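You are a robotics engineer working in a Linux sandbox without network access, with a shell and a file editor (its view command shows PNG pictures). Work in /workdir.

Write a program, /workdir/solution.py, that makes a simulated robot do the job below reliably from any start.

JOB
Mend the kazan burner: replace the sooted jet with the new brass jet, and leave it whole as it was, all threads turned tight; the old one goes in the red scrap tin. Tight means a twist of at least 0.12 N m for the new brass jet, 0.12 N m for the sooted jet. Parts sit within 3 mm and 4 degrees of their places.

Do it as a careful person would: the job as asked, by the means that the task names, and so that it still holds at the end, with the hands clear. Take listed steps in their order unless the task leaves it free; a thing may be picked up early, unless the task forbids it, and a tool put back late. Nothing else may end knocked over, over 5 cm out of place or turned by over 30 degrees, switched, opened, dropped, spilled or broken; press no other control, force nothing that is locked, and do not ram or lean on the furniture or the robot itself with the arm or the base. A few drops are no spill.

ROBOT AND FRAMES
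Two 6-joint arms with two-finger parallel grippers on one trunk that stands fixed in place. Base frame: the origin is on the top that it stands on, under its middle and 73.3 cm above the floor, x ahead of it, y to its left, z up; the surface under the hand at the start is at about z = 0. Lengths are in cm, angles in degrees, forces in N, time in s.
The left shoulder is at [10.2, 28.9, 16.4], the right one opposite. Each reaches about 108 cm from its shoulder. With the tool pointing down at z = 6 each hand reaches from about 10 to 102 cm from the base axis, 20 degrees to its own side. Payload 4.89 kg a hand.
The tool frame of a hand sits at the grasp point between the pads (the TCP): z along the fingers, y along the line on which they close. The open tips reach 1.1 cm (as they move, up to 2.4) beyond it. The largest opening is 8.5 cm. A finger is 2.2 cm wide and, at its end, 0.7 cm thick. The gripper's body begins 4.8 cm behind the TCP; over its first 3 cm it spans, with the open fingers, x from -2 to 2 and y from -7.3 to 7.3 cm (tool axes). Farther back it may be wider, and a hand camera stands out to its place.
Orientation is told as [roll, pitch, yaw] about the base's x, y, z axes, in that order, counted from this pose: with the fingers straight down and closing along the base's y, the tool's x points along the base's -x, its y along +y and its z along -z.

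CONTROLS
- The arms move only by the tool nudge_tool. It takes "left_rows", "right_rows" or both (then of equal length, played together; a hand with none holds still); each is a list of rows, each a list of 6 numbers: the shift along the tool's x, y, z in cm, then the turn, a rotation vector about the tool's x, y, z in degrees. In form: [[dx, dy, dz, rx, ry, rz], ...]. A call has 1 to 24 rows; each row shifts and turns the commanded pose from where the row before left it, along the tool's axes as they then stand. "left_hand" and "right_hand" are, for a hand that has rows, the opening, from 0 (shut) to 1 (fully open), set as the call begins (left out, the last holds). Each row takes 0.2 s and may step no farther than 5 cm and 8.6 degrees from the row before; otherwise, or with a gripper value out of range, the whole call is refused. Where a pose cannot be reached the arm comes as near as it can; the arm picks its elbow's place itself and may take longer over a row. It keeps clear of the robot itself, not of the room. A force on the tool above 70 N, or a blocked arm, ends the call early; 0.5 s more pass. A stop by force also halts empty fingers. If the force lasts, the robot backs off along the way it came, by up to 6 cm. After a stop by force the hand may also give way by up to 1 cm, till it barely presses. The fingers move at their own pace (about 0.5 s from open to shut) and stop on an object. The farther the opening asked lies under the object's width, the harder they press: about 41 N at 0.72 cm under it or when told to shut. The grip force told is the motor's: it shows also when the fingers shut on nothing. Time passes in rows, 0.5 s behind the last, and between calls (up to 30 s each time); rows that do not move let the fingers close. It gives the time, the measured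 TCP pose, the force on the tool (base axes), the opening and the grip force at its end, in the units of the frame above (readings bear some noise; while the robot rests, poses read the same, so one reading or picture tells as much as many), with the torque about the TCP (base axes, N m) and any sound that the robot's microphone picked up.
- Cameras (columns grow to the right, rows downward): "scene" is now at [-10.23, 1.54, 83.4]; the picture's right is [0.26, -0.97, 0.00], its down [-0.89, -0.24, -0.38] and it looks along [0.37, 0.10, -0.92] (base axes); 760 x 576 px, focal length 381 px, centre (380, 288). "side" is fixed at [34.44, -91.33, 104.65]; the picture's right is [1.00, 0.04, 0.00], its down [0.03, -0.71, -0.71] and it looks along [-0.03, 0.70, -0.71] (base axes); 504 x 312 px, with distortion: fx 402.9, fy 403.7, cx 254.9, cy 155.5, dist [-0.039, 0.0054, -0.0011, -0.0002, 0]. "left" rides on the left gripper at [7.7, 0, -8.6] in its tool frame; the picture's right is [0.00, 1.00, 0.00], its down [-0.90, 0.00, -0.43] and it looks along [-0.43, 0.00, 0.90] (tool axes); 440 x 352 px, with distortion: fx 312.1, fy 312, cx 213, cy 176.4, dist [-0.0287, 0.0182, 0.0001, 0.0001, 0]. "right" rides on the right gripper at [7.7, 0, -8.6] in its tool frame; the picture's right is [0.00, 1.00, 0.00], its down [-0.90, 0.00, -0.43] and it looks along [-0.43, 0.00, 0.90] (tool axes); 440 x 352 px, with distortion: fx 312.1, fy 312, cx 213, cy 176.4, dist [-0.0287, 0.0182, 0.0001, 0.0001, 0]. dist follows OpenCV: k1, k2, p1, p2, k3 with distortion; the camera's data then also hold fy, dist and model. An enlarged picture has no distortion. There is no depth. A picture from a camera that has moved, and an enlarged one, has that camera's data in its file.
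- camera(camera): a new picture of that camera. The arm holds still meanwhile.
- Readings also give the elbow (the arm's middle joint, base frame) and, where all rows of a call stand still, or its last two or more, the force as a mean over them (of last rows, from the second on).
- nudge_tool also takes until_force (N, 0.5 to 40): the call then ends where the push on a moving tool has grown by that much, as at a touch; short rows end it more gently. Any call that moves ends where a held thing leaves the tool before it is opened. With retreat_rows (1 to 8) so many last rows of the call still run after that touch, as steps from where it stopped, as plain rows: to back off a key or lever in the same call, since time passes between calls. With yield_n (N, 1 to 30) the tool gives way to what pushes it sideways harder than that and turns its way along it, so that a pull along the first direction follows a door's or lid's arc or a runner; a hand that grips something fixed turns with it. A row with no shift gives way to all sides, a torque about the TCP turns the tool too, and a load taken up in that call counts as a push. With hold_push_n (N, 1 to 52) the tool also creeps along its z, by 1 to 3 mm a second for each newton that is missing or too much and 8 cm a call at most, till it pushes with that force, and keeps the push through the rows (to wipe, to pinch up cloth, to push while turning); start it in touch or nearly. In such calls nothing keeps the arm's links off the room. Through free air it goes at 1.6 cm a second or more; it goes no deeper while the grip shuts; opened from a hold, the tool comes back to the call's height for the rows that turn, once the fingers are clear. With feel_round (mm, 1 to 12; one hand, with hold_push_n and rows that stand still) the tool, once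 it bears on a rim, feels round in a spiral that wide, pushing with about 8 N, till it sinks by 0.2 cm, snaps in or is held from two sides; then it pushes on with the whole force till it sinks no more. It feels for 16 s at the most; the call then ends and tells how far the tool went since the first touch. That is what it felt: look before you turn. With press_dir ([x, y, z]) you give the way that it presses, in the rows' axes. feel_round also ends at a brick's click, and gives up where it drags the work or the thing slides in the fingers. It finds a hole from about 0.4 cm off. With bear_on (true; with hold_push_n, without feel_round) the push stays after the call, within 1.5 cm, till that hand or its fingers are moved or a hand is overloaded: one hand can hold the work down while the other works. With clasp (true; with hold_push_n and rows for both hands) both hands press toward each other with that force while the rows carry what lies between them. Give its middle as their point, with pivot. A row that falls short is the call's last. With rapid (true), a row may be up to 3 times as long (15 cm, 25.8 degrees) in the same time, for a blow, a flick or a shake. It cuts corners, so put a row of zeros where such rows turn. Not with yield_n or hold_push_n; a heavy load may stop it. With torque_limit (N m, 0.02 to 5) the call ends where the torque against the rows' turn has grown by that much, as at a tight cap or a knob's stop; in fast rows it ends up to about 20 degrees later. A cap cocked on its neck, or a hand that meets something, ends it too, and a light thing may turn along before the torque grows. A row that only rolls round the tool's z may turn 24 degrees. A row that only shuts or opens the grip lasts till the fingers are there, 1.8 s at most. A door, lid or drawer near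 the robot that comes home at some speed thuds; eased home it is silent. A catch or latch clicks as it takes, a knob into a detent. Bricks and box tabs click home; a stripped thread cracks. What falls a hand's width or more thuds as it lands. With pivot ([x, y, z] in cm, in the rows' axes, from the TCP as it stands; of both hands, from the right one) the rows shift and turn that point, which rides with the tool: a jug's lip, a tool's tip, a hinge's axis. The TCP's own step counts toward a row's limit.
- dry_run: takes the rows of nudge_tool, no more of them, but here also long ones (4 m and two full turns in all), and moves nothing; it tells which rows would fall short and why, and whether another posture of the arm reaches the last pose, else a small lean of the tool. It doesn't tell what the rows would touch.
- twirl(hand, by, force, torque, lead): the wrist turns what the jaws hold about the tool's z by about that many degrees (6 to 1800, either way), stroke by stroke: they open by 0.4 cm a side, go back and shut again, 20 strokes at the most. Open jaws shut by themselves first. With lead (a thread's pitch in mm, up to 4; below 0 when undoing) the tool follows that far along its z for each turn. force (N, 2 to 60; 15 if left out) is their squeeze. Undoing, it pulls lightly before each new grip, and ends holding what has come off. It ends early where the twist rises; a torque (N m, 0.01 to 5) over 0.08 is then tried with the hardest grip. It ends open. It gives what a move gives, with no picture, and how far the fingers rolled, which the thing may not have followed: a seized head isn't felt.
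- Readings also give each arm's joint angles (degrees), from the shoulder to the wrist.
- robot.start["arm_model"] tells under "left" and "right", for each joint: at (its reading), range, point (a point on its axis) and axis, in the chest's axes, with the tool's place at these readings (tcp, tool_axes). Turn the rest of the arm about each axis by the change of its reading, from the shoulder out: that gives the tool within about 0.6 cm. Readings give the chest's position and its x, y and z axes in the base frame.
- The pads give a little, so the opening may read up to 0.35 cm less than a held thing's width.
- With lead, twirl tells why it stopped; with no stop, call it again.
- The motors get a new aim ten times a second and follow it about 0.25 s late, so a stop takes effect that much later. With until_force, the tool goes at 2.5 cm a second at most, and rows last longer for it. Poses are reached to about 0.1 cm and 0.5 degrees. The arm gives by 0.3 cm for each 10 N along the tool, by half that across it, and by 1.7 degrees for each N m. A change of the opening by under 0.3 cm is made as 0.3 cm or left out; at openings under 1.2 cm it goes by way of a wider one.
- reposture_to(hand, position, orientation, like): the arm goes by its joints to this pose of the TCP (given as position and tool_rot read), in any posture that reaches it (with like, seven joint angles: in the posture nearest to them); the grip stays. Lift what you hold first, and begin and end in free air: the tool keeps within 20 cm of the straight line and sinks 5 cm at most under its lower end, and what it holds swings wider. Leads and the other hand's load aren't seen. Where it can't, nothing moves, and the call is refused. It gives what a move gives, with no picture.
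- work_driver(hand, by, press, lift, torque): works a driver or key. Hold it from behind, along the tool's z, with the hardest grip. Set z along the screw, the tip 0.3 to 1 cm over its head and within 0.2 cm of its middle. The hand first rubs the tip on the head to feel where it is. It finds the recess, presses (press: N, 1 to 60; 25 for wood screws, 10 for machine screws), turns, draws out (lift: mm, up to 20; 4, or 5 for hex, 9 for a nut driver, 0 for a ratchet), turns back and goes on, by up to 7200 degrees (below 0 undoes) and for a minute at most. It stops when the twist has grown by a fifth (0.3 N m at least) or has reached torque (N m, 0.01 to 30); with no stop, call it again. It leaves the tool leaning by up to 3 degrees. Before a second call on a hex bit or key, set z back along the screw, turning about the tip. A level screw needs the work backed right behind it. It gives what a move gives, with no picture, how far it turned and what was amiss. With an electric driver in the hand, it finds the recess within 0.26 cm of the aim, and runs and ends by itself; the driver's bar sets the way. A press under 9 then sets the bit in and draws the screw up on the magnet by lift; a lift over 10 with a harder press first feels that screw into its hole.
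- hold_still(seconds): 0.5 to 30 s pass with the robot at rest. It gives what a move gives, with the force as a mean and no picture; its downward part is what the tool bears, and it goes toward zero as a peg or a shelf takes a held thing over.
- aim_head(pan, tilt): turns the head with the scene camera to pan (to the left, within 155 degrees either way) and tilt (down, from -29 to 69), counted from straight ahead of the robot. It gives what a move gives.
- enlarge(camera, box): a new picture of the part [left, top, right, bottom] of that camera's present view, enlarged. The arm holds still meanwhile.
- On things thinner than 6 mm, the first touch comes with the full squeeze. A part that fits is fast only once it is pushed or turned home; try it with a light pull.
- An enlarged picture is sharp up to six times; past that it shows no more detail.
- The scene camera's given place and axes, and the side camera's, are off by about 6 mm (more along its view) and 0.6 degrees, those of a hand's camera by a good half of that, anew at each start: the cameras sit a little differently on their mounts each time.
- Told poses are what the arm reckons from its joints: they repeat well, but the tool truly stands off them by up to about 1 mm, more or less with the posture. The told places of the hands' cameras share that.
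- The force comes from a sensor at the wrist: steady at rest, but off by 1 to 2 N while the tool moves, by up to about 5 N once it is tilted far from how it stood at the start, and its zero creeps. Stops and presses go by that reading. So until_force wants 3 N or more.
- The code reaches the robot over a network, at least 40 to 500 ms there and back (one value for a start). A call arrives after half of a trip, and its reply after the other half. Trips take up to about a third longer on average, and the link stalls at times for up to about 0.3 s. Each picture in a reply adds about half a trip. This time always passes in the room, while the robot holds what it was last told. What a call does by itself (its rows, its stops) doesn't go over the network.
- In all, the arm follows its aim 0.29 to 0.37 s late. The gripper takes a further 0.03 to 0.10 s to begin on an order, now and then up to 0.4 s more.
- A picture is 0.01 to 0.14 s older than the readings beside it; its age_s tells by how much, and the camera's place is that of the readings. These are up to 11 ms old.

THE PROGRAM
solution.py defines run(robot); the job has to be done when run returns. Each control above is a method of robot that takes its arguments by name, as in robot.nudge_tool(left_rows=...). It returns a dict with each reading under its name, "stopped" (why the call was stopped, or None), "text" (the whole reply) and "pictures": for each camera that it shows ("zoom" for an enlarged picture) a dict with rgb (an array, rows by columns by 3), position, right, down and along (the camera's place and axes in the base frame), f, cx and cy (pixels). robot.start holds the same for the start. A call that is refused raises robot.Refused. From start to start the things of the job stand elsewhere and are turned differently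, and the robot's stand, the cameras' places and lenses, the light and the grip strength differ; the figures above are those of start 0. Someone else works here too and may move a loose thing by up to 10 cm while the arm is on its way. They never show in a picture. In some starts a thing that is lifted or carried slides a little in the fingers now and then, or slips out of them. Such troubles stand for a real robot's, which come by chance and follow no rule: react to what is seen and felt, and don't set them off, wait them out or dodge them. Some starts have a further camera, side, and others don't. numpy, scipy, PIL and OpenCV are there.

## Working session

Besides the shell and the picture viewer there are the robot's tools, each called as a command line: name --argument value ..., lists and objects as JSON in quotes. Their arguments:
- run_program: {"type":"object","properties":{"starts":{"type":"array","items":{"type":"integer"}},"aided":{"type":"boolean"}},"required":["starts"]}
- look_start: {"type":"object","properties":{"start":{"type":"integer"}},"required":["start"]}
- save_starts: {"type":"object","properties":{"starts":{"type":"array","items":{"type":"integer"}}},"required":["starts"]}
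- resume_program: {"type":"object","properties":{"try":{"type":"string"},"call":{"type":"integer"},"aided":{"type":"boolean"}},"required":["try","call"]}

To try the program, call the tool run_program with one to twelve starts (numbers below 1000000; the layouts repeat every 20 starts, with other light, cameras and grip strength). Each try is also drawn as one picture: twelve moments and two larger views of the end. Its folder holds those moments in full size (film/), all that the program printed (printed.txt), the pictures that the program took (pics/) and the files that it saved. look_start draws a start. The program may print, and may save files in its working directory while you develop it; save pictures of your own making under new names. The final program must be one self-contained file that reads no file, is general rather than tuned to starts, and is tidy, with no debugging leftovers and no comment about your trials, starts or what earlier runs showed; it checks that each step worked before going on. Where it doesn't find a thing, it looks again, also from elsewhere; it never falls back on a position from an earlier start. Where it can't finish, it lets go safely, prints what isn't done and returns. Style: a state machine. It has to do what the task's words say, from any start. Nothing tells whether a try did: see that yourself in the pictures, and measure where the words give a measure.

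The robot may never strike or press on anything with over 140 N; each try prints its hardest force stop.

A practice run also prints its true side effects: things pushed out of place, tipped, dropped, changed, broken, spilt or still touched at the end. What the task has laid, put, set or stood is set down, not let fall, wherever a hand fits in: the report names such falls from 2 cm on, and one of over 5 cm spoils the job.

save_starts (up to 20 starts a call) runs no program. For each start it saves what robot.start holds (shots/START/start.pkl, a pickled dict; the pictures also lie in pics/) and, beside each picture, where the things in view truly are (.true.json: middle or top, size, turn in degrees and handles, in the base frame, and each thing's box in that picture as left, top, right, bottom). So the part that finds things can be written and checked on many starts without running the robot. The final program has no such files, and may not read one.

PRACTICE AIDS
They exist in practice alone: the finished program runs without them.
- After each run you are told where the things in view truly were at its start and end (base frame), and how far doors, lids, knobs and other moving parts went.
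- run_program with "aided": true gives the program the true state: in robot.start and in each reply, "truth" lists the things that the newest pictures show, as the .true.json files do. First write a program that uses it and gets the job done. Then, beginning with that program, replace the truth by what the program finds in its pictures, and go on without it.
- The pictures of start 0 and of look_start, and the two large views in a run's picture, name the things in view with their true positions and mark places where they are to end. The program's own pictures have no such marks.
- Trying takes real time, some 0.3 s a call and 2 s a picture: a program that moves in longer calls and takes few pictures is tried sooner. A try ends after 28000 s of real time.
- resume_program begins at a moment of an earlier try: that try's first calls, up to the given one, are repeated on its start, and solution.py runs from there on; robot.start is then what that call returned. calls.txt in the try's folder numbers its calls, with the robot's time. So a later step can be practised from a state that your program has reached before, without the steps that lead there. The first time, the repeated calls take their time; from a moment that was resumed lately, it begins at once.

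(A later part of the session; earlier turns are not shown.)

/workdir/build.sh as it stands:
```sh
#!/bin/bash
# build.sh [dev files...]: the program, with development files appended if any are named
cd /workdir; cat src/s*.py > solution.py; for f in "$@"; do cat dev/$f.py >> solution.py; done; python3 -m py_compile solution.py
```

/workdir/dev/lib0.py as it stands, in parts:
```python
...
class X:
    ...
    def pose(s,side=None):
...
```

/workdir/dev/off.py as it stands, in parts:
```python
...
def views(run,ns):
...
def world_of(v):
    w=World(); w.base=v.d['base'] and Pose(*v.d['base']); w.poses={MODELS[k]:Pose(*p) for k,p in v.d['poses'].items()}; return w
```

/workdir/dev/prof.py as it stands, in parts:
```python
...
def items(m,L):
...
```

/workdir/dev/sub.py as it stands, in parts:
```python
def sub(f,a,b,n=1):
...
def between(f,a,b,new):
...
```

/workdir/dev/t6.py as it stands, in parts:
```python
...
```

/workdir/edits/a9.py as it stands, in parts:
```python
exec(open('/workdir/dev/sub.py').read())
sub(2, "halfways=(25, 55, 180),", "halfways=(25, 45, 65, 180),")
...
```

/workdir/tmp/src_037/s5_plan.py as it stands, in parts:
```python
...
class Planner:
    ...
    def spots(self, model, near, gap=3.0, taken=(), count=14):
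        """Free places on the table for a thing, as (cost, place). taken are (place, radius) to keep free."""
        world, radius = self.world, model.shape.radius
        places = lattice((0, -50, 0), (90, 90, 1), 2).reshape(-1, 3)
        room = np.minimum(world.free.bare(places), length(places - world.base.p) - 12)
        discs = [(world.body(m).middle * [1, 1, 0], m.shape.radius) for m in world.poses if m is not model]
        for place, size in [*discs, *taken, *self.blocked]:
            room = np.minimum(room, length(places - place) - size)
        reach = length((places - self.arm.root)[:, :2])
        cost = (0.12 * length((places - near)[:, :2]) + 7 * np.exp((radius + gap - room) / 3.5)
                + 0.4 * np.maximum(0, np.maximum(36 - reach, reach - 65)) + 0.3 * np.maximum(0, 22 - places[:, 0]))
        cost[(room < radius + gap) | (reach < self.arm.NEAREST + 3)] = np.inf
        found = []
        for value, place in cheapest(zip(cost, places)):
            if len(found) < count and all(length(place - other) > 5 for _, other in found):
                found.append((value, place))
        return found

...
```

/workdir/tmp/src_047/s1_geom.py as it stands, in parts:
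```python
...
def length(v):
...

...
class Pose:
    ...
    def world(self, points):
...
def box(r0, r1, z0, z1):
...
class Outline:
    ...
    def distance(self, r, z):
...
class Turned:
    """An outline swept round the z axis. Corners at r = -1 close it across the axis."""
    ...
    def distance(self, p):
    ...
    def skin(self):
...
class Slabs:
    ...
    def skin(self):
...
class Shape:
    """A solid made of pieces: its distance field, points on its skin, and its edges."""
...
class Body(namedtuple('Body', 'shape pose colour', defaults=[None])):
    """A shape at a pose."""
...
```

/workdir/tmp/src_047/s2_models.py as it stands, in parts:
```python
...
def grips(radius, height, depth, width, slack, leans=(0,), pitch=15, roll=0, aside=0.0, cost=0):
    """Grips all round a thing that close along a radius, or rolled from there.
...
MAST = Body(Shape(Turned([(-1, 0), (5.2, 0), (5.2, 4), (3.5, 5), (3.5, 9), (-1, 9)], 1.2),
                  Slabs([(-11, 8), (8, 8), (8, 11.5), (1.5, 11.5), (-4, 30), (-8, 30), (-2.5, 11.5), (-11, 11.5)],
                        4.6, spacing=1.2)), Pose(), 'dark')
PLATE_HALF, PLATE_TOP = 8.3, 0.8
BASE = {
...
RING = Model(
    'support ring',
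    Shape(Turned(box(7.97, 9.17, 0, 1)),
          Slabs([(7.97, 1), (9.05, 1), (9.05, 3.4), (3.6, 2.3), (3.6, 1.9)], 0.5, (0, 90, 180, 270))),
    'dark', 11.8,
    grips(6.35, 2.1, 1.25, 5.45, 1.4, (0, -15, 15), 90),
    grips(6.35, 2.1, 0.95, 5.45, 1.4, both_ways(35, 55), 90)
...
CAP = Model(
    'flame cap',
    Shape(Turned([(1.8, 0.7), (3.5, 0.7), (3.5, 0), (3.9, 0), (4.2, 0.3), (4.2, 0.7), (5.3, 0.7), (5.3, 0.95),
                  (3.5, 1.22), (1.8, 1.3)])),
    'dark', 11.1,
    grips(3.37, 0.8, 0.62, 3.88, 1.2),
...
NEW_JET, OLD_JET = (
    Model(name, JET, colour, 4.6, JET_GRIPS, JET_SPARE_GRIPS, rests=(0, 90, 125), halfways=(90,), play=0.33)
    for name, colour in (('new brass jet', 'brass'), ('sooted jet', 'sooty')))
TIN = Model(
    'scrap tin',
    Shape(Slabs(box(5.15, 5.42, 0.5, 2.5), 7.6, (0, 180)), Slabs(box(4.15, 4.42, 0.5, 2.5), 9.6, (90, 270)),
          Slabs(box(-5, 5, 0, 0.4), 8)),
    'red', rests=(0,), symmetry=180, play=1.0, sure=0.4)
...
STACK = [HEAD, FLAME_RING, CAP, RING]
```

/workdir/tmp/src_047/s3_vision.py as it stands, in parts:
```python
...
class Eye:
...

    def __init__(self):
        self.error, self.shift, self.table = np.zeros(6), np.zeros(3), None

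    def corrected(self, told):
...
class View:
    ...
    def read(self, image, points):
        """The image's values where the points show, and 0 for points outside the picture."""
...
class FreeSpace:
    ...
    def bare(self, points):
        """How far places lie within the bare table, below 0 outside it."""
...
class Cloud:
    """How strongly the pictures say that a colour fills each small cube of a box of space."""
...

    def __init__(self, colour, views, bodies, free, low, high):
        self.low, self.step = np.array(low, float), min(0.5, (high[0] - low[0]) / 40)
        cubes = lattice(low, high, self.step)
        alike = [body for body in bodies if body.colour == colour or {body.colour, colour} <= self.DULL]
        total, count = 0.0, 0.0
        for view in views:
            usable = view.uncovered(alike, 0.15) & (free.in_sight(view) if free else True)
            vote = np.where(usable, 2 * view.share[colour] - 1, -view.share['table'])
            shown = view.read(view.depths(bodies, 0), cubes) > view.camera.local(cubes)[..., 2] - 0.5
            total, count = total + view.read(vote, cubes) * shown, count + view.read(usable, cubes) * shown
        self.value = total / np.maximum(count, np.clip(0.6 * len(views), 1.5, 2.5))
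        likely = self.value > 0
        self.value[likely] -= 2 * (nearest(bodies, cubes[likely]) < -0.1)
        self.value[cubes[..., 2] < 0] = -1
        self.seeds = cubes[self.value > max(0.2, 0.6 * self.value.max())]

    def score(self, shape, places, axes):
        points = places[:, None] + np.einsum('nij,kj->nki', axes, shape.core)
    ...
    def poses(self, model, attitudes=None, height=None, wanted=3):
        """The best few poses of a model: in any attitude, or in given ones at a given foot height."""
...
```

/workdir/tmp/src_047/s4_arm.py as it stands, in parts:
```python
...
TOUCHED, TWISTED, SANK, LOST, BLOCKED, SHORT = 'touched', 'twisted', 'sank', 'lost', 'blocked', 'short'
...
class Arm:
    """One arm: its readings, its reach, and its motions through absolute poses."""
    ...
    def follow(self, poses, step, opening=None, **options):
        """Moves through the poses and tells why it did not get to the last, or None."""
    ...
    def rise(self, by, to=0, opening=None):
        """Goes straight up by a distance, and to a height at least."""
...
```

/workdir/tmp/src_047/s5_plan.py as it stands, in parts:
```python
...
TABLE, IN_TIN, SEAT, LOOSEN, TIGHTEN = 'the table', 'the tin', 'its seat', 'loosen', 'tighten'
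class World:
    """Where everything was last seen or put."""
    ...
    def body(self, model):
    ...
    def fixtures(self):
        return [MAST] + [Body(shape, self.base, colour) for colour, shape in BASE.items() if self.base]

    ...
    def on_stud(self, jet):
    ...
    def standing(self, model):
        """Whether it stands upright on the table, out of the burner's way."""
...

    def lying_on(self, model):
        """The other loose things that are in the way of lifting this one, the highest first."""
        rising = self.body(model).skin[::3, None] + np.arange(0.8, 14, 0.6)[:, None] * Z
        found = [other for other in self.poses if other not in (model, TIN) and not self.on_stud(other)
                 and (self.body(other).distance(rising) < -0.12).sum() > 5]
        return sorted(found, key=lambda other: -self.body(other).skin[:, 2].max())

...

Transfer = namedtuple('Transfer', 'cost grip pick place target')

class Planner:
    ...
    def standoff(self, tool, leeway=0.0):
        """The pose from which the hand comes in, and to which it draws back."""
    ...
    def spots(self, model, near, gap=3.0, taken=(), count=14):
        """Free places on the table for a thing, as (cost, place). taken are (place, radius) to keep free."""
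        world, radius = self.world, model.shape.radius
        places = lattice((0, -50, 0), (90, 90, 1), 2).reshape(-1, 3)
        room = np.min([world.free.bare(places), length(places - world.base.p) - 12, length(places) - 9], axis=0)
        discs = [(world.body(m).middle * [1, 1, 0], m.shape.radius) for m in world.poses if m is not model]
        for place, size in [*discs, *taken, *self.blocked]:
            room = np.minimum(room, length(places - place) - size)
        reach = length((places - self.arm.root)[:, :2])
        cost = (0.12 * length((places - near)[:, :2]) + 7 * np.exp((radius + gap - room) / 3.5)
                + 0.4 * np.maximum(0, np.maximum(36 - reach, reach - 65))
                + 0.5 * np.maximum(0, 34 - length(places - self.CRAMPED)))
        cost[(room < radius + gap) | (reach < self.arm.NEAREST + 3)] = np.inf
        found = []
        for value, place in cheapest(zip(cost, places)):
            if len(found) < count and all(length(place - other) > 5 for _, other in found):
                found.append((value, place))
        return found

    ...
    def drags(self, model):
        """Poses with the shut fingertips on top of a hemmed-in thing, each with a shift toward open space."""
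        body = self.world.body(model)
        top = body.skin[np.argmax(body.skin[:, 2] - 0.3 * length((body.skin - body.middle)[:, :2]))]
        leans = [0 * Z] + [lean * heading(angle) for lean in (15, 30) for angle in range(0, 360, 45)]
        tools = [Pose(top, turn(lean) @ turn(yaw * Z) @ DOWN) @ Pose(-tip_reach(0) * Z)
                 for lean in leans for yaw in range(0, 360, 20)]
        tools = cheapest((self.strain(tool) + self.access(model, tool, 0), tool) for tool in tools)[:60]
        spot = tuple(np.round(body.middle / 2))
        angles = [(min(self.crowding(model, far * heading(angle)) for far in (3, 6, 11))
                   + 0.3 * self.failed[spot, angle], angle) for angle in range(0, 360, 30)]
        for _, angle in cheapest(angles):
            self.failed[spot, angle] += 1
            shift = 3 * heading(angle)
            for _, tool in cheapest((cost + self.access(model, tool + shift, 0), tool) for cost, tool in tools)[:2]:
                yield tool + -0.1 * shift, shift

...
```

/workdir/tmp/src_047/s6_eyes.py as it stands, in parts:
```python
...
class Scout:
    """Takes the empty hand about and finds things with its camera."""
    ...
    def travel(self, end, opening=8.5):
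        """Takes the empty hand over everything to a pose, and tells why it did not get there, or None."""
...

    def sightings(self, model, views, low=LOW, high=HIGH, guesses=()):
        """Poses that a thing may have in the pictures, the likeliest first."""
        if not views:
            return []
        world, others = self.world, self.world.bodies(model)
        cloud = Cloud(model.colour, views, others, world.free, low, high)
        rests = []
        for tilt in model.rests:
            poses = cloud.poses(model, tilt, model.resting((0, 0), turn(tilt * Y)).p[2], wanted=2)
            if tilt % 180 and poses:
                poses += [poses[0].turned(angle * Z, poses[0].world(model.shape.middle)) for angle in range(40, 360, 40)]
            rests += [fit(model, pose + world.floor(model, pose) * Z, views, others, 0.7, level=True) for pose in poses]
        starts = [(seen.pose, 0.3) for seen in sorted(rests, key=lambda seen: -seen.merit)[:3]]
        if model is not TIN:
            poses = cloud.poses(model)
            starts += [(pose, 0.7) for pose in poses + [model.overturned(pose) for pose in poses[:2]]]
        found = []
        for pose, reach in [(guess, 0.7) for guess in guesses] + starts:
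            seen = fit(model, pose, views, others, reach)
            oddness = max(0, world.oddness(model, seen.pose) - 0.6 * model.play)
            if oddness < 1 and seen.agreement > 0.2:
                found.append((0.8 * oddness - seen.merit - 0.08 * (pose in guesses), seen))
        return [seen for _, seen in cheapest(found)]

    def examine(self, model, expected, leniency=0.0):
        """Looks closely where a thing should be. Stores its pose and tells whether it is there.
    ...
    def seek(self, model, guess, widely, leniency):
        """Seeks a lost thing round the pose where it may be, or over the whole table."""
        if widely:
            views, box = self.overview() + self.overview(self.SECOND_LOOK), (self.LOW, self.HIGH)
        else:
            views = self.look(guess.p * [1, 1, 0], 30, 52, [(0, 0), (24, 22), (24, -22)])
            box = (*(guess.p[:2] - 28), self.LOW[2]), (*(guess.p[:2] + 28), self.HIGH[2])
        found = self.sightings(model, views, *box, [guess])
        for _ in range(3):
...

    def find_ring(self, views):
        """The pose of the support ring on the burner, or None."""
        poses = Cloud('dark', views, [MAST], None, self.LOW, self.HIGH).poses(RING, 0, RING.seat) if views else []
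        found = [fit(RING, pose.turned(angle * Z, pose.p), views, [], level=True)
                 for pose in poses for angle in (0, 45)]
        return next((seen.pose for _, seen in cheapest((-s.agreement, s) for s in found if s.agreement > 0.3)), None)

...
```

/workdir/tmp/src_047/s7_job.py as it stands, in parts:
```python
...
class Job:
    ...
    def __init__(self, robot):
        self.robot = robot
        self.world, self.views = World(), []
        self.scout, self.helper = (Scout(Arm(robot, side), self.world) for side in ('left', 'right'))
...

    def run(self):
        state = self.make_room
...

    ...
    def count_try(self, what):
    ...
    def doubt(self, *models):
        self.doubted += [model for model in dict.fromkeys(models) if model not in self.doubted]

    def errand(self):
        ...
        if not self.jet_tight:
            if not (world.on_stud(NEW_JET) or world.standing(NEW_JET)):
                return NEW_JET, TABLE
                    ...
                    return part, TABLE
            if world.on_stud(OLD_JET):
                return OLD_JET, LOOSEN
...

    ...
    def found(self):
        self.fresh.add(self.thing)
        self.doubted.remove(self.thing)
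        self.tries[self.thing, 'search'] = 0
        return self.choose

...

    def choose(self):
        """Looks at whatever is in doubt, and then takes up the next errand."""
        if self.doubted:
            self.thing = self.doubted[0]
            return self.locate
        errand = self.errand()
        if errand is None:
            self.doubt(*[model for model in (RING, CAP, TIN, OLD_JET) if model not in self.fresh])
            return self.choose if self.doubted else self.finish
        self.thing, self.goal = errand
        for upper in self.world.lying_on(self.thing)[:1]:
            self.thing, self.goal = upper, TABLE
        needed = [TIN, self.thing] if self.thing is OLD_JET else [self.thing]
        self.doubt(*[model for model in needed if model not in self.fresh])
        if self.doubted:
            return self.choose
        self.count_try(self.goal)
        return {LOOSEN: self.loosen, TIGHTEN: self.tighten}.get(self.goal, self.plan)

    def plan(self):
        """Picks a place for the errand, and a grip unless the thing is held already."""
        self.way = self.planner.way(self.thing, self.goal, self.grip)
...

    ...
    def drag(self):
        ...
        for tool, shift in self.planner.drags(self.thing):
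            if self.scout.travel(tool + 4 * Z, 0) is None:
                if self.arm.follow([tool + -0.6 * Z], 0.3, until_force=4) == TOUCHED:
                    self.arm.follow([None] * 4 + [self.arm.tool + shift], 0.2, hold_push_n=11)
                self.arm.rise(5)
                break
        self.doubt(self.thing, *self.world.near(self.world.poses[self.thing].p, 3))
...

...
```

```bash
cd /workdir && grep "^depth" runs/048_start13/log.txt | tr -d '[]' | awk '{printf "%s/%s/%s z%s w%s Fz%s %s| ", $2,$4,$6,$8,$10,$14,$15; if (NR%5==0) print ""}'
```

```text
1.25/0.0/0 z3.00 w5.37 Fz2.4 | 1.25/0.0/0.3 z3.04 w5.41 Fz2.4 | 1.25/0.0/0 z2.73 w5.61 Fz3.1 | 1.25/0.0/-0.3 z2.99 w5.41 Fz2. | 1.25/0.0/0 z3.04 w5.41 Fz2.9 | 
1.25/0.1/0 z3.03 w5.41 Fz0.4 | 1.25/0.1/0.3 z3.05 w5.41 Fz1.3 | 1.25/0.1/0 z3.05 w5.41 Fz2.3 | 1.25/0.1/-0.3 z3.01 w5.41 Fz1.8 | 1.25/0.1/0 z3.07 w5.41 Fz3.7 | 
1.25/0.2/0 z3.09 w5.41 Fz2. | 1.25/0.2/0.3 z3.12 w5.41 Fz3.7 | 1.25/0.2/0 z3.09 w5.41 Fz0.1 | 1.25/0.2/-0.3 z3.13 w5.41 Fz3.4 | 1.25/0.2/0 z3.11 w5.41 Fz1.7 | 
1.25/-0.1/0 z2.67 w5.61 Fz-0.1 | 1.25/-0.1/0.3 z3.04 w5.41 Fz3.4 | 1.25/-0.1/0 z2.60 w5.61 Fz3.3 | 1.25/-0.1/-0.3 z2.98 w5.41 Fz4.1 | 1.25/-0.1/0 z2.60 w5.61 Fz0.2 | 
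0.9/0.0/0 z3.20 w5.41 Fz-0.3 | 0.9/0.0/0.3 z3.20 w5.41 Fz0.6 | 0.9/0.0/0 z3.22 w5.41 Fz-0.8 | 0.9/0.0/-0.3 z3.24 w5.41 Fz-0.6 | 0.9/0.0/0 z3.14 w5.41 Fz-0.8 | 
0.9/0.1/0 z3.38 w5.41 Fz0.2 | 0.9/0.1/0.3 z3.29 w5.41 Fz-1. | 0.9/0.1/0 z3.34 w5.41 Fz-1. | 0.9/0.1/-0.3 z3.38 w5.41 Fz2.4 | 0.9/0.1/0 z3.33 w5.41 Fz-0.6 | 
0.9/0.2/0 z3.45 w5.41 Fz1.7 | 0.9/0.2/0.3 z3.34 w5.41 Fz0.2 | 0.9/0.2/0 z3.43 w5.41 Fz0.2 | 0.9/0.2/-0.3 z3.35 w5.41 Fz0. | 0.9/0.2/0 z3.39 w5.41 Fz2.7 | 
0.9/-0.1/0 z3.10 w5.41 Fz-0.5 | 0.9/-0.1/0.3 z3.12 w5.41 Fz-0.1 | 0.9/-0.1/0 z3.19 w5.41 Fz4.1 | 0.9/-0.1/-0.3 z3.20 w5.41 Fz2.6 | 0.9/-0.1/0 z3.11 w5.41 Fz5. | 
```

```bash
cd /workdir && cat > edits/a10.py <<'E'
exec(open('/workdir/dev/sub.py').read())
sub(2,"grips(6.35, 2.1, 1.25, 5.45, 1.4, (0, -15, 15), 90),","grips(6.35, 2.1, 0.95, 5.45, 1.4, (0, -15, 15), 90),")
sub(2,"PLATE_HALF, PLATE_TOP = 8.3, 0.8","PEDESTAL = Shape(Turned(box(-1, 7.7, 0, 23), 2.0))\nPLATE_HALF, PLATE_TOP = 8.3, 0.8")
sub(3,"def __init__(self, colour, views, bodies, free, low, high):","def __init__(self, colour, views, bodies, free, low, high, spurned=()):")
sub(3,"        self.value[cubes[..., 2] < 0] = -1\n","""        self.value[cubes[..., 2] < 0] = -1
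        for place in spurned:
            self.value[length((cubes - place)[..., :2]) < 5] = -1
""")
sub(5,"""    def __init__(self):
        self.base, self.free, self.poses = None, None, {}
""","""    def __init__(self, arms):
        self.stands = [MAST] + [Body(PEDESTAL, Pose(arm.root * [1, 1, 0]), 'grey') for arm in arms]
        self.base, self.free, self.poses = None, None, {}
""")
sub(5,"return [MAST] + [Body(shape, self.base, colour)","return self.stands + [Body(shape, self.base, colour)")
between(5,"    def lying_on(self, model):","Transfer = namedtuple",'''    def covers(self, model):
        """For each other loose thing, the share of this one that would meet it on being lifted."""
        rising = self.body(model).skin[::3, None] + np.arange(0.8, 14, 0.15)[:, None] * Z
        return {other: (self.body(other).distance(rising, 0) < -0.08).any(1).mean()
                for other in self.poses if other not in (model, TIN) and not self.on_stud(other)}

    def hidden(self, model):
        return model in self.poses and sum(self.covers(model).values()) > 0.3

    def topmost(self, model, under=()):
        """What has to be taken first for a thing to be lifted: the top of the heap on it, or else itself."""
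        uppers = [other for other, share in self.covers(model).items() if share > 0.005 and other not in under]
        highest = max(uppers, key=lambda other: self.body(other).skin[:, 2].max(), default=None)
        return self.topmost(highest, (*under, model)) if highest else model

    def near(self, place, gap):
        """The loose things that lie within a gap of a place."""
        return [model for model in self.poses if not self.on_stud(model)
                and length((self.body(model).middle - place)[:2]) < gap + model.shape.radius]


''')
sub(5,"""        room = np.min([world.free.bare(places), length(places - world.base.p) - 12, length(places) - 9], axis=0)
        discs = [(world.body(m).middle * [1, 1, 0], m.shape.radius) for m in world.poses if m is not model]
""","""        room = np.minimum(world.free.bare(places), length(places - world.base.p) - 12)
        discs = [(world.body(m).middle * [1, 1, 0], m.shape.radius) for m in world.poses if m is not model]
        discs += [(stand.pose.p, 9) for stand in world.stands]
""")
sub(5,"0.4 * np.maximum(0, np.maximum(36 - reach, reach - 65))","np.maximum(0, np.maximum(0.4 * (36 - reach), 0.7 * (reach - 65)))")
sub(5,"for lean in (15, 30) for angle","for lean in (15, 30, 45) for angle")
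sub(6,"def sightings(self, model, views, low=LOW, high=HIGH, guesses=()):\n        \"\"\"Poses that a thing may have in the pictures, the likeliest first.\"\"\"",
      "def sightings(self, model, views, low=LOW, high=HIGH, guesses=(), spurned=()):\n        \"\"\"Poses that a thing may have in the pictures, away from the spurned places, the likeliest first.\"\"\"")
sub(6,"Cloud(model.colour, views, others, world.free, low, high)","Cloud(model.colour, views, others, world.free, low, high, spurned)")
sub(6,"if oddness < 1 and seen.agreement > 0.2:","if oddness < 1 and seen.agreement > 0.2 and all(length(seen.pose.p - place) > 4 for place in spurned):")
between(6,"        found = self.sightings(model, views, *box, [guess])","    def find_ring",'''        spurned = []
        for _ in range(3):
            found = self.sightings(model, views, *box, [guess], spurned)
            if not found:
                break
            if self.examine(model, found[0].pose, leniency):
                return True
            spurned.append(found[0].pose.p)
        return False

''')
sub(6,"Cloud('dark', views, [MAST], None, self.LOW, self.HIGH).poses(RING, 0, RING.seat) if views else []","Cloud('dark', views, self.world.stands, None, self.LOW, self.HIGH).poses(RING, 0, RING.seat)")
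sub(6,'''"""The pose of the support ring on the burner, or None."""\n''','''"""The pose of the support ring on the burner, or None."""\n        if not views:\n            return None\n''')
between(7,"        self.robot = robot\n        self.world, self.views","    def run(self):",'''        arms = [Arm(robot, side) for side in ('left', 'right')]
        self.world, self.views = World(arms), []
        self.scout, self.helper = (Scout(arm, self.world) for arm in arms)
        self.arm, self.planner = self.scout.arm, self.scout.planner
        self.thing = self.goal = self.way = self.grip = None
        self.doubted, self.fresh, self.last_seen, self.tries = [], set(), {}, Counter()
        self.fallen, self.jet_tight = set(), False

''')
between(7,"            if not (world.on_stud(NEW_JET) or world.standing(NEW_JET)):","            if world.on_stud(OLD_JET):",'''            order = STACK[::-1]
            if not world.on_stud(NEW_JET):
                order.insert(len(order) if NEW_JET in world.near(world.base.p, 11) else 0, NEW_JET)
            for model in order:
                if not world.standing(model):
                    return model, TABLE
''')
sub(7,"        self.doubted.remove(self.thing)\n","        self.doubted = [model for model in self.doubted if model is not self.thing]\n")
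between(7,"    def choose(self):","    def plan(self):",'''    def choose(self):
        """Looks at whatever is in doubt and in sight, then at what the next errand needs, and takes that up."""
        for self.thing in self.doubted:
            if not self.world.hidden(self.thing):
                return self.locate
        errand = self.errand()
        if errand is None:
            needed = [RING, CAP, TIN, OLD_JET]
        else:
            top = self.world.topmost(errand[0])
            self.goal = errand[1] if top is errand[0] else TABLE
            needed = [TIN, top] if top is OLD_JET else [top]
        for self.thing in needed:
            if self.thing not in self.fresh:
                return self.locate
        if errand is None:
            return self.finish
        self.count_try(self.goal)
        return {LOOSEN: self.loosen, TIGHTEN: self.tighten}.get(self.goal, self.plan)

''')
sub(7,"""            if self.scout.travel(tool + 4 * Z, 0) is None:
                if self.arm.follow([tool + -0.6 * Z], 0.3, until_force=4) == TOUCHED:
                    self.arm.follow([None] * 4 + [self.arm.tool + shift], 0.2, hold_push_n=11)
                self.arm.rise(5)
""","""            if self.scout.travel(self.planner.standoff(tool), 0) is None:
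                if self.arm.follow([tool + 0.5 * Z, tool + -0.6 * Z], 0.3, until_force=4) == TOUCHED:
                    self.arm.follow([None] * 4 + [self.arm.tool + shift], 0.2, hold_push_n=11)
                self.arm.follow([self.planner.standoff(self.arm.tool) + 0.5 * Z], 0.8)
""")
sub(7,"        self.doubted += [model for model in dict.fromkeys(models) if model not in self.doubted]","        self.doubted += models")
sub('/workdir/dev/off.py',"w=World();","w=World([type('A',(),dict(root=np.array([6.,s*42,16]))) for s in (1,-1)]);")
E
python3 edits/a10.py && grep -n "self.robot" src/s7_job.py; python3 dev/t6.py 047_start34 "sooted jet" 65 66 67; python3 - <<'E'
exec(open('dev/off.py').read())
for run,n in (('047_start10',22),('047_start16',75),('047_start0',11),('047_start13',55)):
    w=world_of(views(run,[n])[0]); print(run)
    for m in w.poses:
        t=time.time(); print('  ',m.name,{k.name[:8]:round(float(v),3) for k,v in w.covers(m).items() if v},w.hidden(m),w.topmost(m).name,'%.2f'%(time.time()-t))
E
```

```text
[ 18.6 -11.6   1.2] 126
4.025397300720215
[ 19.55 -12.16   2.2 ] tilt 132.6 yaw 145.4 ag 0.69 su 0.36 odd 0.12 [ 0.04  0.06 -0.01]
[ 18.59 -11.39   0.23] tilt 12.7 yaw 177.2 ag 0.61 su 0.29 odd 0.03 [ 0.1  -0.11  0.5 ]
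[ 18.21 -10.48   1.34] tilt 90.8 yaw -67.8 ag 0.55 su 0.33 odd 0.13 [ 0.18 -0.27  0.12]
[ 18.97 -11.77   0.09] tilt 14.5 yaw -139.6 ag 0.56 su 0.27 odd 0.21 [0.08 0.07 0.34]
[ 18.2  -11.45   1.68] tilt 121.9 yaw -21.0 ag 0.53 su 0.36 odd 0.30 [ 0.81 -0.25 -0.31]
[ 19.69 -11.95   0.54] tilt 46.8 yaw 65.4 ag 0.60 su 0.29 odd 0.33 [ 0.05 -0.    0.36]
[ 18.9  -11.92   2.3 ] tilt 161.5 yaw -148.1 ag 0.55 su 0.32 odd 0.67 [ 0.05  0.08 -0.33]
[ 18.56 -11.52   1.95] tilt 163.5 yaw -87.5 ag 0.55 su 0.34 odd 1.04 [ 0.38  0.02 -0.69]
047_start10
   sooted jet {} False sooted jet 0.02
   burner head {'flame ri': 0.074, 'flame ca': 0.688, 'support ': 0.023} True support ring 0.07
   flame ring {'flame ca': 0.577, 'support ': 0.069} True support ring 0.03
   flame cap {'support ': 0.028} False support ring 0.04
   support ring {} False support ring 0.03
   scrap tin {} False scrap tin 0.03
   new brass jet {'burner h': 0.136, 'flame ri': 0.025, 'flame ca': 0.068} False support ring 0.03
047_start16
   sooted jet {} False sooted jet 0.01
   burner head {'flame ri': 0.062, 'flame ca': 0.631} True flame cap 0.04
   flame ring {'flame ca': 0.545} True flame cap 0.02
   support ring {} False support ring 0.02
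   scrap tin {'sooted j': 0.025} False sooted jet 0.03
   new brass jet {'flame ca': 0.204} False flame cap 0.02
   flame cap {} False flame cap 0.02
047_start0
   sooted jet {} False sooted jet 0.02
   burner head {'flame ri': 0.074, 'flame ca': 0.688, 'support ': 0.023} True support ring 0.08
   flame ring {'flame ca': 0.577, 'support ': 0.069} True support ring 0.04
   flame cap {'support ': 0.028} False support ring 0.04
   support ring {} False support ring 0.02
   scrap tin {} False scrap tin 0.02
   new brass jet {} False new brass jet 0.00
047_start13
   sooted jet {} False sooted jet 0.02
   burner head {'flame ri': 0.058, 'flame ca': 0.654, 'support ': 0.025} True support ring 0.11
   flame ring {'flame ca': 0.537, 'support ': 0.069} True support ring 0.04
   flame cap {'support ': 0.03} False support ring 0.04
   support ring {} False support ring 0.02
   scrap tin {'sooted j': 0.022} False sooted jet 0.02
   new brass jet {} False new brass jet 0.02
```

```bash
cd /workdir && ./build.sh hook drop && python3 -c "import ast;ast.parse(open('solution.py').read())" && rm -rf tmp/src_049 && cp -r src tmp/src_049
```

```text
(no output)
```

run_program --starts '[10,16,21,34,23,27,29,32,35,37,39,45]' --aided true

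```text
start 10: the program ran to its end; ended at 1115 s after 547 calls; force stops 0; side effects: none; picture: runs/049_start10/film.png
truly, at the start (base frame, cm): burner head middle [32.0, 10.0, 6.9], turned -90.0 degrees; brass flame ring middle [32.0, 10.0, 10.9], turned -90.0 degrees; flame cap middle [32.0, 10.0, 11.8], turned -90.0 degrees; kazan support ring middle [32.0, 10.0, 13.5], turned -90.0 degrees; new brass jet middle [25.1, -1.7, 1.2], turned 84.0 degrees; gorelka scrap top [28.4, -13.1, 0.4], turned -7.0 degrees; leaflet middle [57.0, -22.2, 13.3], turned -86.0 degrees; red scrap tin middle [28.4, -13.1, 1.3], turned -7.0 degrees
truly, at the end (base frame, cm): 
The burner is whole again with the new jet tight, and the old jet is in the tin.

start 16: the program ran to its end; ended at 1886 s after 942 calls; force stops 0; side effects: none; picture: runs/049_start16/film.png
truly, at the start (base frame, cm): burner head middle [32.0, 10.0, 6.9], turned -90.0 degrees; brass flame ring middle [32.0, 10.0, 10.9], turned -90.0 degrees; flame cap middle [32.0, 10.0, 11.8], turned -90.0 degrees; kazan support ring middle [32.0, 10.0, 13.5], turned -90.0 degrees; new brass jet middle [14.8, -2.3, 1.2], turned -162.0 degrees; gorelka scrap top [25.3, -6.7, 0.4], turned -35.0 degrees; leaflet middle [57.3, -15.0, 13.3], turned -96.0 degrees
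truly, at the end (base frame, cm): burner head middle [32.0, 10.0, 6.9], turned 168.0 degrees; brass flame ring middle [31.9, 10.1, 10.9], turned -90.0 degrees; flame cap middle [32.0, 10.1, 11.8], turned -89.0 degrees; kazan support ring middle [32.0, 9.9, 13.5], turned 90.0 degrees; new brass jet middle [32.0, 10.0, 6.1], turned 0.0 degrees; sooted jet middle [25.3, -6.7, 1.9], turned -146.0 degrees; gorelka scrap top [25.3, -6.7, 0.4], turned -35.0 degrees; red scrap tin middle [25.3, -6.7, 1.3], turned -35.0 degrees; leaflet middle [57.3, -15.0, 13.3], turned -96.0 degrees
The burner is whole again with the new jet tight, and the old jet is in the tin.

start 21: the program ran to its end; ended at 937 s after 475 calls; force stops 0; side effects: none; picture: runs/049_start21/film.png
truly, at the start (base frame, cm): burner head middle [37.0, 15.0, 6.9], turned -90.0 degrees; brass flame ring middle [37.0, 15.0, 10.9], turned -90.0 degrees; flame cap middle [37.0, 15.0, 11.8], turned -90.0 degrees; kazan support ring middle [37.0, 15.0, 13.5], turned -90.0 degrees; new brass jet middle [25.0, 0.0, 1.2], turned -105.0 degrees; gorelka scrap top [29.0, -15.0, 0.4], turned -90.0 degrees; leaflet middle [60.0, -19.1, 13.3], turned -84.0 degrees; red scrap tin middle [29.0, -15.0, 1.3], turned -90.0 degrees
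truly, at the end (base frame, cm): burner head middle [37.0, 15.0, 6.9], turned -89.0 degrees; brass flame ring middle [37.0, 15.0, 10.9], turned -90.0 degrees; flame cap middle [37.0, 14.9, 11.8], turned -92.0 degrees; kazan support ring middle [37.0, 15.1, 13.5], turned -90.0 degrees; new brass jet middle [37.0, 15.0, 6.1], turned 135.0 degrees; sooted jet middle [29.0, -15.0, 1.9], turned 102.0 degrees; gorelka scrap top [29.0, -15.0, 0.4], turned -90.0 degrees; red scrap tin middle [29.0, -15.0, 1.3], turned -90.0 degrees; leaflet middle [60.0, -19.1, 13.3], turned -84.0 degrees
The burner is whole again with the new jet tight, and the old jet is in the tin.

start 34: the program ran to its end; ended at 1207 s after 663 calls; force stops 0; side effects: none; picture: runs/049_start34/film.png
truly, at the start (base frame, cm): burner head middle [32.0, 10.0, 6.9], turned -90.0 degrees; brass flame ring middle [32.0, 10.0, 10.9], turned -90.0 degrees; flame cap middle [32.0, 10.0, 11.8], turned -90.0 degrees; kazan support ring middle [32.0, 10.0, 13.5], turned -90.0 degrees; new brass jet middle [25.2, -11.4, 1.2], turned 130.0 degrees; sooted jet middle [32.0, 10.0, 6.1], turned -90.0 degrees; gorelka scrap top [12.9, -4.0, 0.4], turned 88.0 degrees; leaflet middle [57.8, -6.3, 13.3], turned -90.0 degrees
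truly, at the end (base frame, cm): burner head middle [32.0, 10.0, 6.9], turned -85.0 degrees; brass flame ring middle [31.9, 10.0, 10.9], turned 168.0 degrees; flame cap middle [31.9, 10.1, 11.8], turned -89.0 degrees; kazan support ring middle [31.9, 10.0, 13.5], turned -90.0 degrees; new brass jet middle [32.0, 10.0, 6.1], turned -1.0 degrees; sooted jet middle [12.9, -4.0, 1.9], turned -89.0 degrees; gorelka scrap top [12.9, -4.0, 0.4], turned 88.0 degrees; red scrap tin middle [12.9, -4.0, 1.3], turned 88.0 degrees
The burner is whole again with the new jet tight, and the old jet is in the tin.

start 23: the program ran to its end; ended at 1092 s after 470 calls; force stops 0; side effects: none; picture: runs/049_start23/film.png
truly, at the start (base frame, cm): burner head middle [37.0, 5.0, 6.9], turned -90.0 degrees; brass flame ring middle [37.0, 5.0, 10.9], turned -90.0 degrees; flame cap middle [37.0, 5.0, 11.8], turned -90.0 degrees; kazan support ring middle [37.0, 5.0, 13.5], turned -90.0 degrees; new brass jet middle [24.5, -27.3, 1.2], turned -119.0 degrees; sooted jet middle [37.0, 5.0, 6.1], turned -90.0 degrees; gorelka scrap top [20.4, -3.8, 0.4], turned 74.0 degrees; leaflet middle [62.7, -10.7, 13.3], turned -99.0 degrees
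truly, at the end (base frame, cm): burner head middle [37.0, 5.0, 6.9], turned -91.0 degrees; brass flame ring middle [37.1, 5.0, 10.9], turned -93.0 degrees; flame cap middle [37.0, 4.9, 11.8], turned -90.0 degrees; kazan support ring middle [37.0, 4.9, 13.5], turned -90.0 degrees; new brass jet middle [37.0, 5.0, 6.1], turned -134.0 degrees; sooted jet middle [20.3, -3.8, 1.9], turned -136.0 degrees; gorelka scrap top [20.4, -3.8, 0.4], turned 74.0 degrees; red scrap tin middle [20.4, -3.8, 1.3], turned 74.0 degrees
The burner is whole again with the new jet tight, and the old jet is in the tin.

start 27: the program ran to its end; ended at 1387 s after 688 calls; force stops 0; side effects: gorelka scrap was pushed out of place; picture: runs/049_start27/film.png
truly, at the start (base frame, cm): burner head middle [32.0, 10.0, 6.9], turned -90.0 degrees; brass flame ring middle [32.0, 10.0, 10.9], turned -90.0 degrees; flame cap middle [32.0, 10.0, 11.8], turned -90.0 degrees; kazan support ring middle [32.0, 10.0, 13.5], turned -90.0 degrees; new brass jet middle [33.5, -21.9, 1.2], turned -52.0 degrees; gorelka scrap top [30.7, -10.4, 0.4], turned -97.0 degrees; leaflet middle [48.8, -22.5, 13.3], turned -87.0 degrees; red scrap tin middle [30.7, -10.4, 1.3], turned -97.0 degrees
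truly, at the end (base frame, cm): burner head middle [32.0, 10.0, 6.9], turned -89.0 degrees; brass flame ring middle [32.0, 10.0, 10.9], turned -19.0 degrees; flame cap middle [31.9, 9.9, 11.8], turned -89.0 degrees; kazan support ring middle [31.9, 10.0, 13.5], turned 0.0 degrees; new brass jet middle [32.0, 10.0, 6.1], turned 168.0 degrees; sooted jet middle [34.1, -16.6, 1.9], turned 91.0 degrees; gorelka scrap top [33.8, -16.7, 0.4], turned -81.0 degrees; leaflet middle [48.8, -22.5, 13.3], turned -87.0 degrees; red scrap tin middle [33.8, -16.7, 1.3], turned -81.0 degrees
The burner is whole again with the new jet tight, and the old jet is in the tin.

start 29: the program ran to its end; ended at 1482 s after 820 calls; force stops 0; side effects: none; picture: runs/049_start29/film.png
truly, at the start (base frame, cm): burner head middle [32.0, 10.0, 6.9], turned -90.0 degrees; brass flame ring middle [32.0, 10.0, 10.9], turned -90.0 degrees; flame cap middle [32.0, 10.0, 11.8], turned -90.0 degrees; kazan support ring middle [32.0, 10.0, 13.5], turned -90.0 degrees; new brass jet middle [9.5, -3.6, 1.2], turned 35.0 degrees; gorelka scrap top [22.2, -9.8, 0.4], turned 55.0 degrees; leaflet middle [56.6, -15.7, 13.3], turned -86.0 degrees
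truly, at the end (base frame, cm): burner head middle [32.1, 10.0, 6.9], turned -90.0 degrees; brass flame ring middle [32.0, 10.0, 10.9], turned -124.0 degrees; flame cap middle [32.1, 10.0, 11.8], turned 99.0 degrees; kazan support ring middle [32.0, 10.0, 13.5], turned -90.0 degrees; new brass jet middle [32.0, 10.0, 6.1], turned -64.0 degrees; sooted jet middle [22.2, -9.9, 1.9], turned 89.0 degrees; gorelka scrap top [22.2, -9.8, 0.4], turned 55.0 degrees; red scrap tin middle [22.2, -9.8, 1.3], turned 55.0 degrees; leaflet middle [56.9, -16.0, 13.3], turned -86.0 degrees
The burner is whole again with the new jet tight, and the old jet is in the tin.

start 32: the program ran to its end; ended at 1042 s after 493 calls; force stops 0; side effects: none; picture: runs/049_start32/film.png
truly, at the start (base frame, cm): burner head middle [32.0, 10.0, 6.9], turned -90.0 degrees; brass flame ring middle [32.0, 10.0, 10.9], turned -90.0 degrees; flame cap middle [32.0, 10.0, 11.8], turned -90.0 degrees; kazan support ring middle [32.0, 10.0, 13.5], turned -90.0 degrees; new brass jet middle [14.1, -11.2, 1.2], turned -139.0 degrees; gorelka scrap top [27.8, -8.6, 0.4], turned 48.0 degrees; leaflet middle [55.9, -7.2, 13.3], turned -99.0 degrees; red scrap tin middle [27.8, -8.6, 1.3], turned 48.0 degrees
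truly, at the end (base frame, cm): 
Stopped (burner head: no success with "the table"). Not done: the burner head is not in its place; the flame ring is not in its place; the flame cap is not in its place; the support ring is not in its place.

start 35: the program ran to its end; ended at 1114 s after 564 calls; force stops 0; side effects: none; picture: runs/049_start35/film.png
truly, at the start (base frame, cm): burner head middle [32.0, 10.0, 6.9], turned -90.0 degrees; brass flame ring middle [32.0, 10.0, 10.9], turned -90.0 degrees; flame cap middle [32.0, 10.0, 11.8], turned -90.0 degrees; kazan support ring middle [32.0, 10.0, 13.5], turned -90.0 degrees; new brass jet middle [32.0, -8.8, 1.2], turned -96.0 degrees; gorelka scrap top [14.1, -8.9, 0.4], turned -26.0 degrees; leaflet middle [52.8, -5.9, 13.3], turned -90.0 degrees
truly, at the end (base frame, cm): burner head middle [32.0, 10.1, 6.9], turned -89.0 degrees; brass flame ring middle [32.0, 10.0, 10.9], turned -88.0 degrees; flame cap middle [31.9, 10.0, 11.8], turned -91.0 degrees; kazan support ring middle [32.0, 10.0, 13.5], turned -90.0 degrees; new brass jet middle [32.0, 10.0, 6.1], turned -44.0 degrees; sooted jet middle [14.2, -8.9, 1.9], turned -1.0 degrees; gorelka scrap top [14.1, -8.9, 0.4], turned -26.0 degrees; red scrap tin middle [14.1, -8.9, 1.3], turned -26.0 degrees
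The burner is whole again with the new jet tight, and the old jet is in the tin.

start 37: the program ran to its end; ended at 1528 s after 802 calls; force stops 0; side effects: none; picture: runs/049_start37/film.png
truly, at the start (base frame, cm): burner head middle [37.0, 15.0, 6.9], turned -90.0 degrees; brass flame ring middle [37.0, 15.0, 10.9], turned -90.0 degrees; flame cap middle [37.0, 15.0, 11.8], turned -90.0 degrees; kazan support ring middle [37.0, 15.0, 13.5], turned -90.0 degrees; new brass jet middle [19.1, -2.4, 1.2], turned 170.0 degrees; gorelka scrap top [25.5, -12.0, 0.4], turned 76.0 degrees; leaflet middle [64.3, -7.3, 13.3], turned -86.0 degrees
truly, at the end (base frame, cm): burner head middle [37.0, 15.0, 6.9], turned 101.0 degrees; brass flame ring middle [37.0, 15.0, 10.9], turned -91.0 degrees; flame cap middle [37.0, 14.9, 11.8], turned -90.0 degrees; kazan support ring middle [36.9, 15.1, 13.5], turned -90.0 degrees; new brass jet middle [37.0, 15.0, 6.1], turned -34.0 degrees; sooted jet middle [25.5, -12.0, 1.9], turned -69.0 degrees; gorelka scrap top [25.5, -12.0, 0.4], turned 76.0 degrees; red scrap tin middle [25.5, -12.0, 1.3], turned 76.0 degrees
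The burner is whole again with the new jet tight, and the old jet is in the tin.

start 39: the program ran to its end; ended at 1094 s after 419 calls; force stops 0; side effects: none; picture: runs/049_start39/film.png
truly, at the start (base frame, cm): burner head middle [32.0, 10.0, 6.9], turned -90.0 degrees; brass flame ring middle [32.0, 10.0, 10.9], turned -90.0 degrees; flame cap middle [32.0, 10.0, 11.8], turned -90.0 degrees; kazan support ring middle [32.0, 10.0, 13.5], turned -90.0 degrees; new brass jet middle [41.7, -8.4, 1.2], turned -108.0 degrees; gorelka scrap top [12.4, -9.5, 0.4], turned 99.0 degrees; leaflet middle [60.8, -6.9, 13.3], turned -91.0 degrees
truly, at the end (base frame, cm): burner head middle [32.1, 10.0, 6.9], turned -87.0 degrees; brass flame ring middle [32.0, 10.0, 10.9], turned -90.0 degrees; flame cap middle [32.1, 10.0, 11.8], turned -88.0 degrees; kazan support ring middle [31.9, 10.0, 13.5], turned -90.0 degrees; new brass jet middle [32.0, 10.0, 6.1], turned -166.0 degrees; sooted jet middle [12.4, -9.6, 1.9], turned 89.0 degrees; gorelka scrap top [12.4, -9.5, 0.4], turned 99.0 degrees; red scrap tin middle [12.4, -9.5, 1.3], turned 99.0 degrees
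The burner is whole again with the new jet tight, and the old jet is in the tin.

start 45: the program ran to its end; ended at 1369 s after 614 calls; force stops 0; side effects: none; picture: runs/049_start45/film.png
truly, at the start (base frame, cm): burner head middle [37.0, 15.0, 6.9], turned -90.0 degrees; brass flame ring middle [37.0, 15.0, 10.9], turned -90.0 degrees; flame cap middle [37.0, 15.0, 11.8], turned -90.0 degrees; kazan support ring middle [37.0, 15.0, 13.5], turned -90.0 degrees; new brass jet middle [13.4, 4.7, 1.2], turned 82.0 degrees; gorelka scrap top [30.4, -10.1, 0.4], turned 175.0 degrees; leaflet middle [64.3, -15.6, 13.3], turned -85.0 degrees; red scrap tin middle [30.4, -10.1, 1.3], turned 175.0 degrees
truly, at the end (base frame, cm): burner head middle [37.0, 15.0, 6.9], turned -89.0 degrees; brass flame ring middle [37.0, 15.0, 10.9], turned -90.0 degrees; flame cap middle [37.1, 15.0, 11.8], turned 121.0 degrees; kazan support ring middle [36.9, 15.1, 13.5], turned -90.0 degrees; new brass jet middle [37.0, 15.0, 6.1], turned -132.0 degrees; sooted jet middle [30.4, -10.1, 1.9], turned -39.0 degrees; gorelka scrap top [30.4, -10.1, 0.4], turned 175.0 degrees; red scrap tin middle [30.4, -10.1, 1.3], turned 175.0 degrees; leaflet middle [64.3, -15.6, 13.3], turned -85.0 degrees
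The burner is whole again with the new jet tight, and the old jet is in the tin.
```

```bash
cd /workdir; grep -v unreach runs/049_start27/log.txt | sed 's/  */ /g' | cut -c1-160 | grep -n -E "DROP|lost|scrap tin True|drag|divert|False|blocked|short" | head -40
```

```text
4: seen v11-12 scrap tin True (30.70 -10.17 0.24) t4.0 y83 ag 0.64 su 0.60 err (0.02 0.12 -0.05) true t0 
24: DROP support ring (18.82 0.12 18.43) l0.3 s-90
32: seen v26-29 scrap tin True (31.76 -13.34 -0.11) t2.0 y97 ag 0.61 su 0.61 err (0.16 0.18 -0.05) true t0 
36: stop lost (19.33 -7.19 11.35) l2.8 s-15 w 3.6 F [ 0.3 -0.4 -0.5] Tz 0.01 
44: seen v37-40 scrap tin True (33.89 -16.60 0.02) t2.1 y-81 ag 0.65 su 0.60 err (0.11 0.08 -0.05) true t0 
48: stop lost (19.71 -7.38 12.07) l3.0 s-14 w 0.0 F [ 0.2 -0.1 -0.4] Tz 0.02 
56: seen v48-49 scrap tin True (33.96 -16.58 -0.09) t1.8 y99 ag 0.61 su 0.61 err (0.18 0.12 -0.05) true t0 
76: stop lost (53.25 16.91 5.50) l0.1 s-0 w 0.0 F [-0.1 0. -0.3] Tz 0.01 
91: seen v65-66 scrap tin True (34.00 -16.57 -0.15) t1.4 y99 ag 0.64 su 0.62 err (0.21 0.13 -0.05) true t0 
104: seen v69-70 scrap tin True (33.96 -16.66 -0.12) t1.5 y99 ag 0.63 su 0.61 err (0.18 0.04 -0.05) true t0 
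170: seen v99-100 scrap tin True (33.94 -16.68 -0.08) t2.0 y99 ag 0.60 su 0.60 err (0.19 0.02 -0.05) true t0 
```

```bash
cd /workdir && grep -v unreach runs/049_start32/log.txt | sed 's/  */ /g' | cut -c1-170 | awk '/DROP burner|lost/{f=1} f' | grep -v " locate " | tail -42 | head -30
```

```text
 DROP burner head (34.75 22.95 20.38) l0.1 s-0
 stop blocked (34.75 22.95 20.38) l0.1 s-0 w 5.35 F [ 1.5 0.4 -0.3] Tz 0.02 stopped in row 2 (left hand): the arm was blocked; the comma
 826 carry burner head its seat cpu2.9 w 5.35 z 20.38
 828 dropped burner head its seat cpu0.0 
 seen v49-52 burner head True (9.63 29.26 7.67) t179.0 y164 ag 0.67 su 0.49 err (-46.41 -0.55 -0.00) true t0 rival t64 su 0.28
 868 search burner head its seat cpu8.4 
 868 plan burner head the table cpu0.0 
 868 drag burner head the table cpu0.1 
 seen v53-54 burner head True (9.62 29.24 7.67) t179.0 y39 ag 0.67 su 0.48 err (-46.39 -0.55 -0.00) true t0 rival t65 su 0.26
 884 plan burner head the table cpu0.0 
 884 drag burner head the table cpu0.1 
 seen v55-56 burner head True (9.62 29.24 7.66) t179.1 y32 ag 0.65 su 0.48 err (-46.40 -0.59 -0.00) true t0 rival t63 su 0.26
 899 plan burner head the table cpu0.0 
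 899 drag burner head the table cpu0.1 
 seen v57-58 burner head True (9.63 29.25 7.65) t179.0 y63 ag 0.67 su 0.48 err (-46.43 -0.57 -0.00) true t0 rival t64 su 0.27
 915 plan burner head the table cpu0.0 
 915 drag burner head the table cpu0.1 
 seen v59-60 burner head True (9.64 29.24 7.66) t178.9 y65 ag 0.65 su 0.48 err (-46.42 -0.56 -0.00) true t0 rival t65 su 0.28
 930 plan burner head the table cpu0.0 
 930 drag burner head the table cpu0.1 
 seen v61-62 burner head True (9.62 29.25 7.68) t179.1 y51 ag 0.66 su 0.48 err (-46.41 -0.56 -0.00) true t0 rival t64 su 0.26
 945 plan burner head the table cpu0.0 
 945 drag burner head the table cpu0.1 
 seen v63-64 burner head True (9.66 29.22 7.72) t178.9 y64 ag 0.66 su 0.47 err (-46.39 -0.56 -0.00) true t0 rival t64 su 0.26
 960 plan burner head the table cpu0.0 
 960 drag burner head the table cpu0.1 
 seen v65-66 burner head True (9.63 29.24 7.67) t179.1 y42 ag 0.67 su 0.48 err (-46.40 -0.57 -0.00) true t0 rival t65 su 0.28
 976 plan burner head the table cpu0.0 
 976 drag burner head the table cpu0.1 
 seen v67-68 burner head True (9.64 29.23 7.70) t179.0 y60 ag 0.67 su 0.49 err (-46.41 -0.57 -0.00) true t0 rival t63 su 0.27
```

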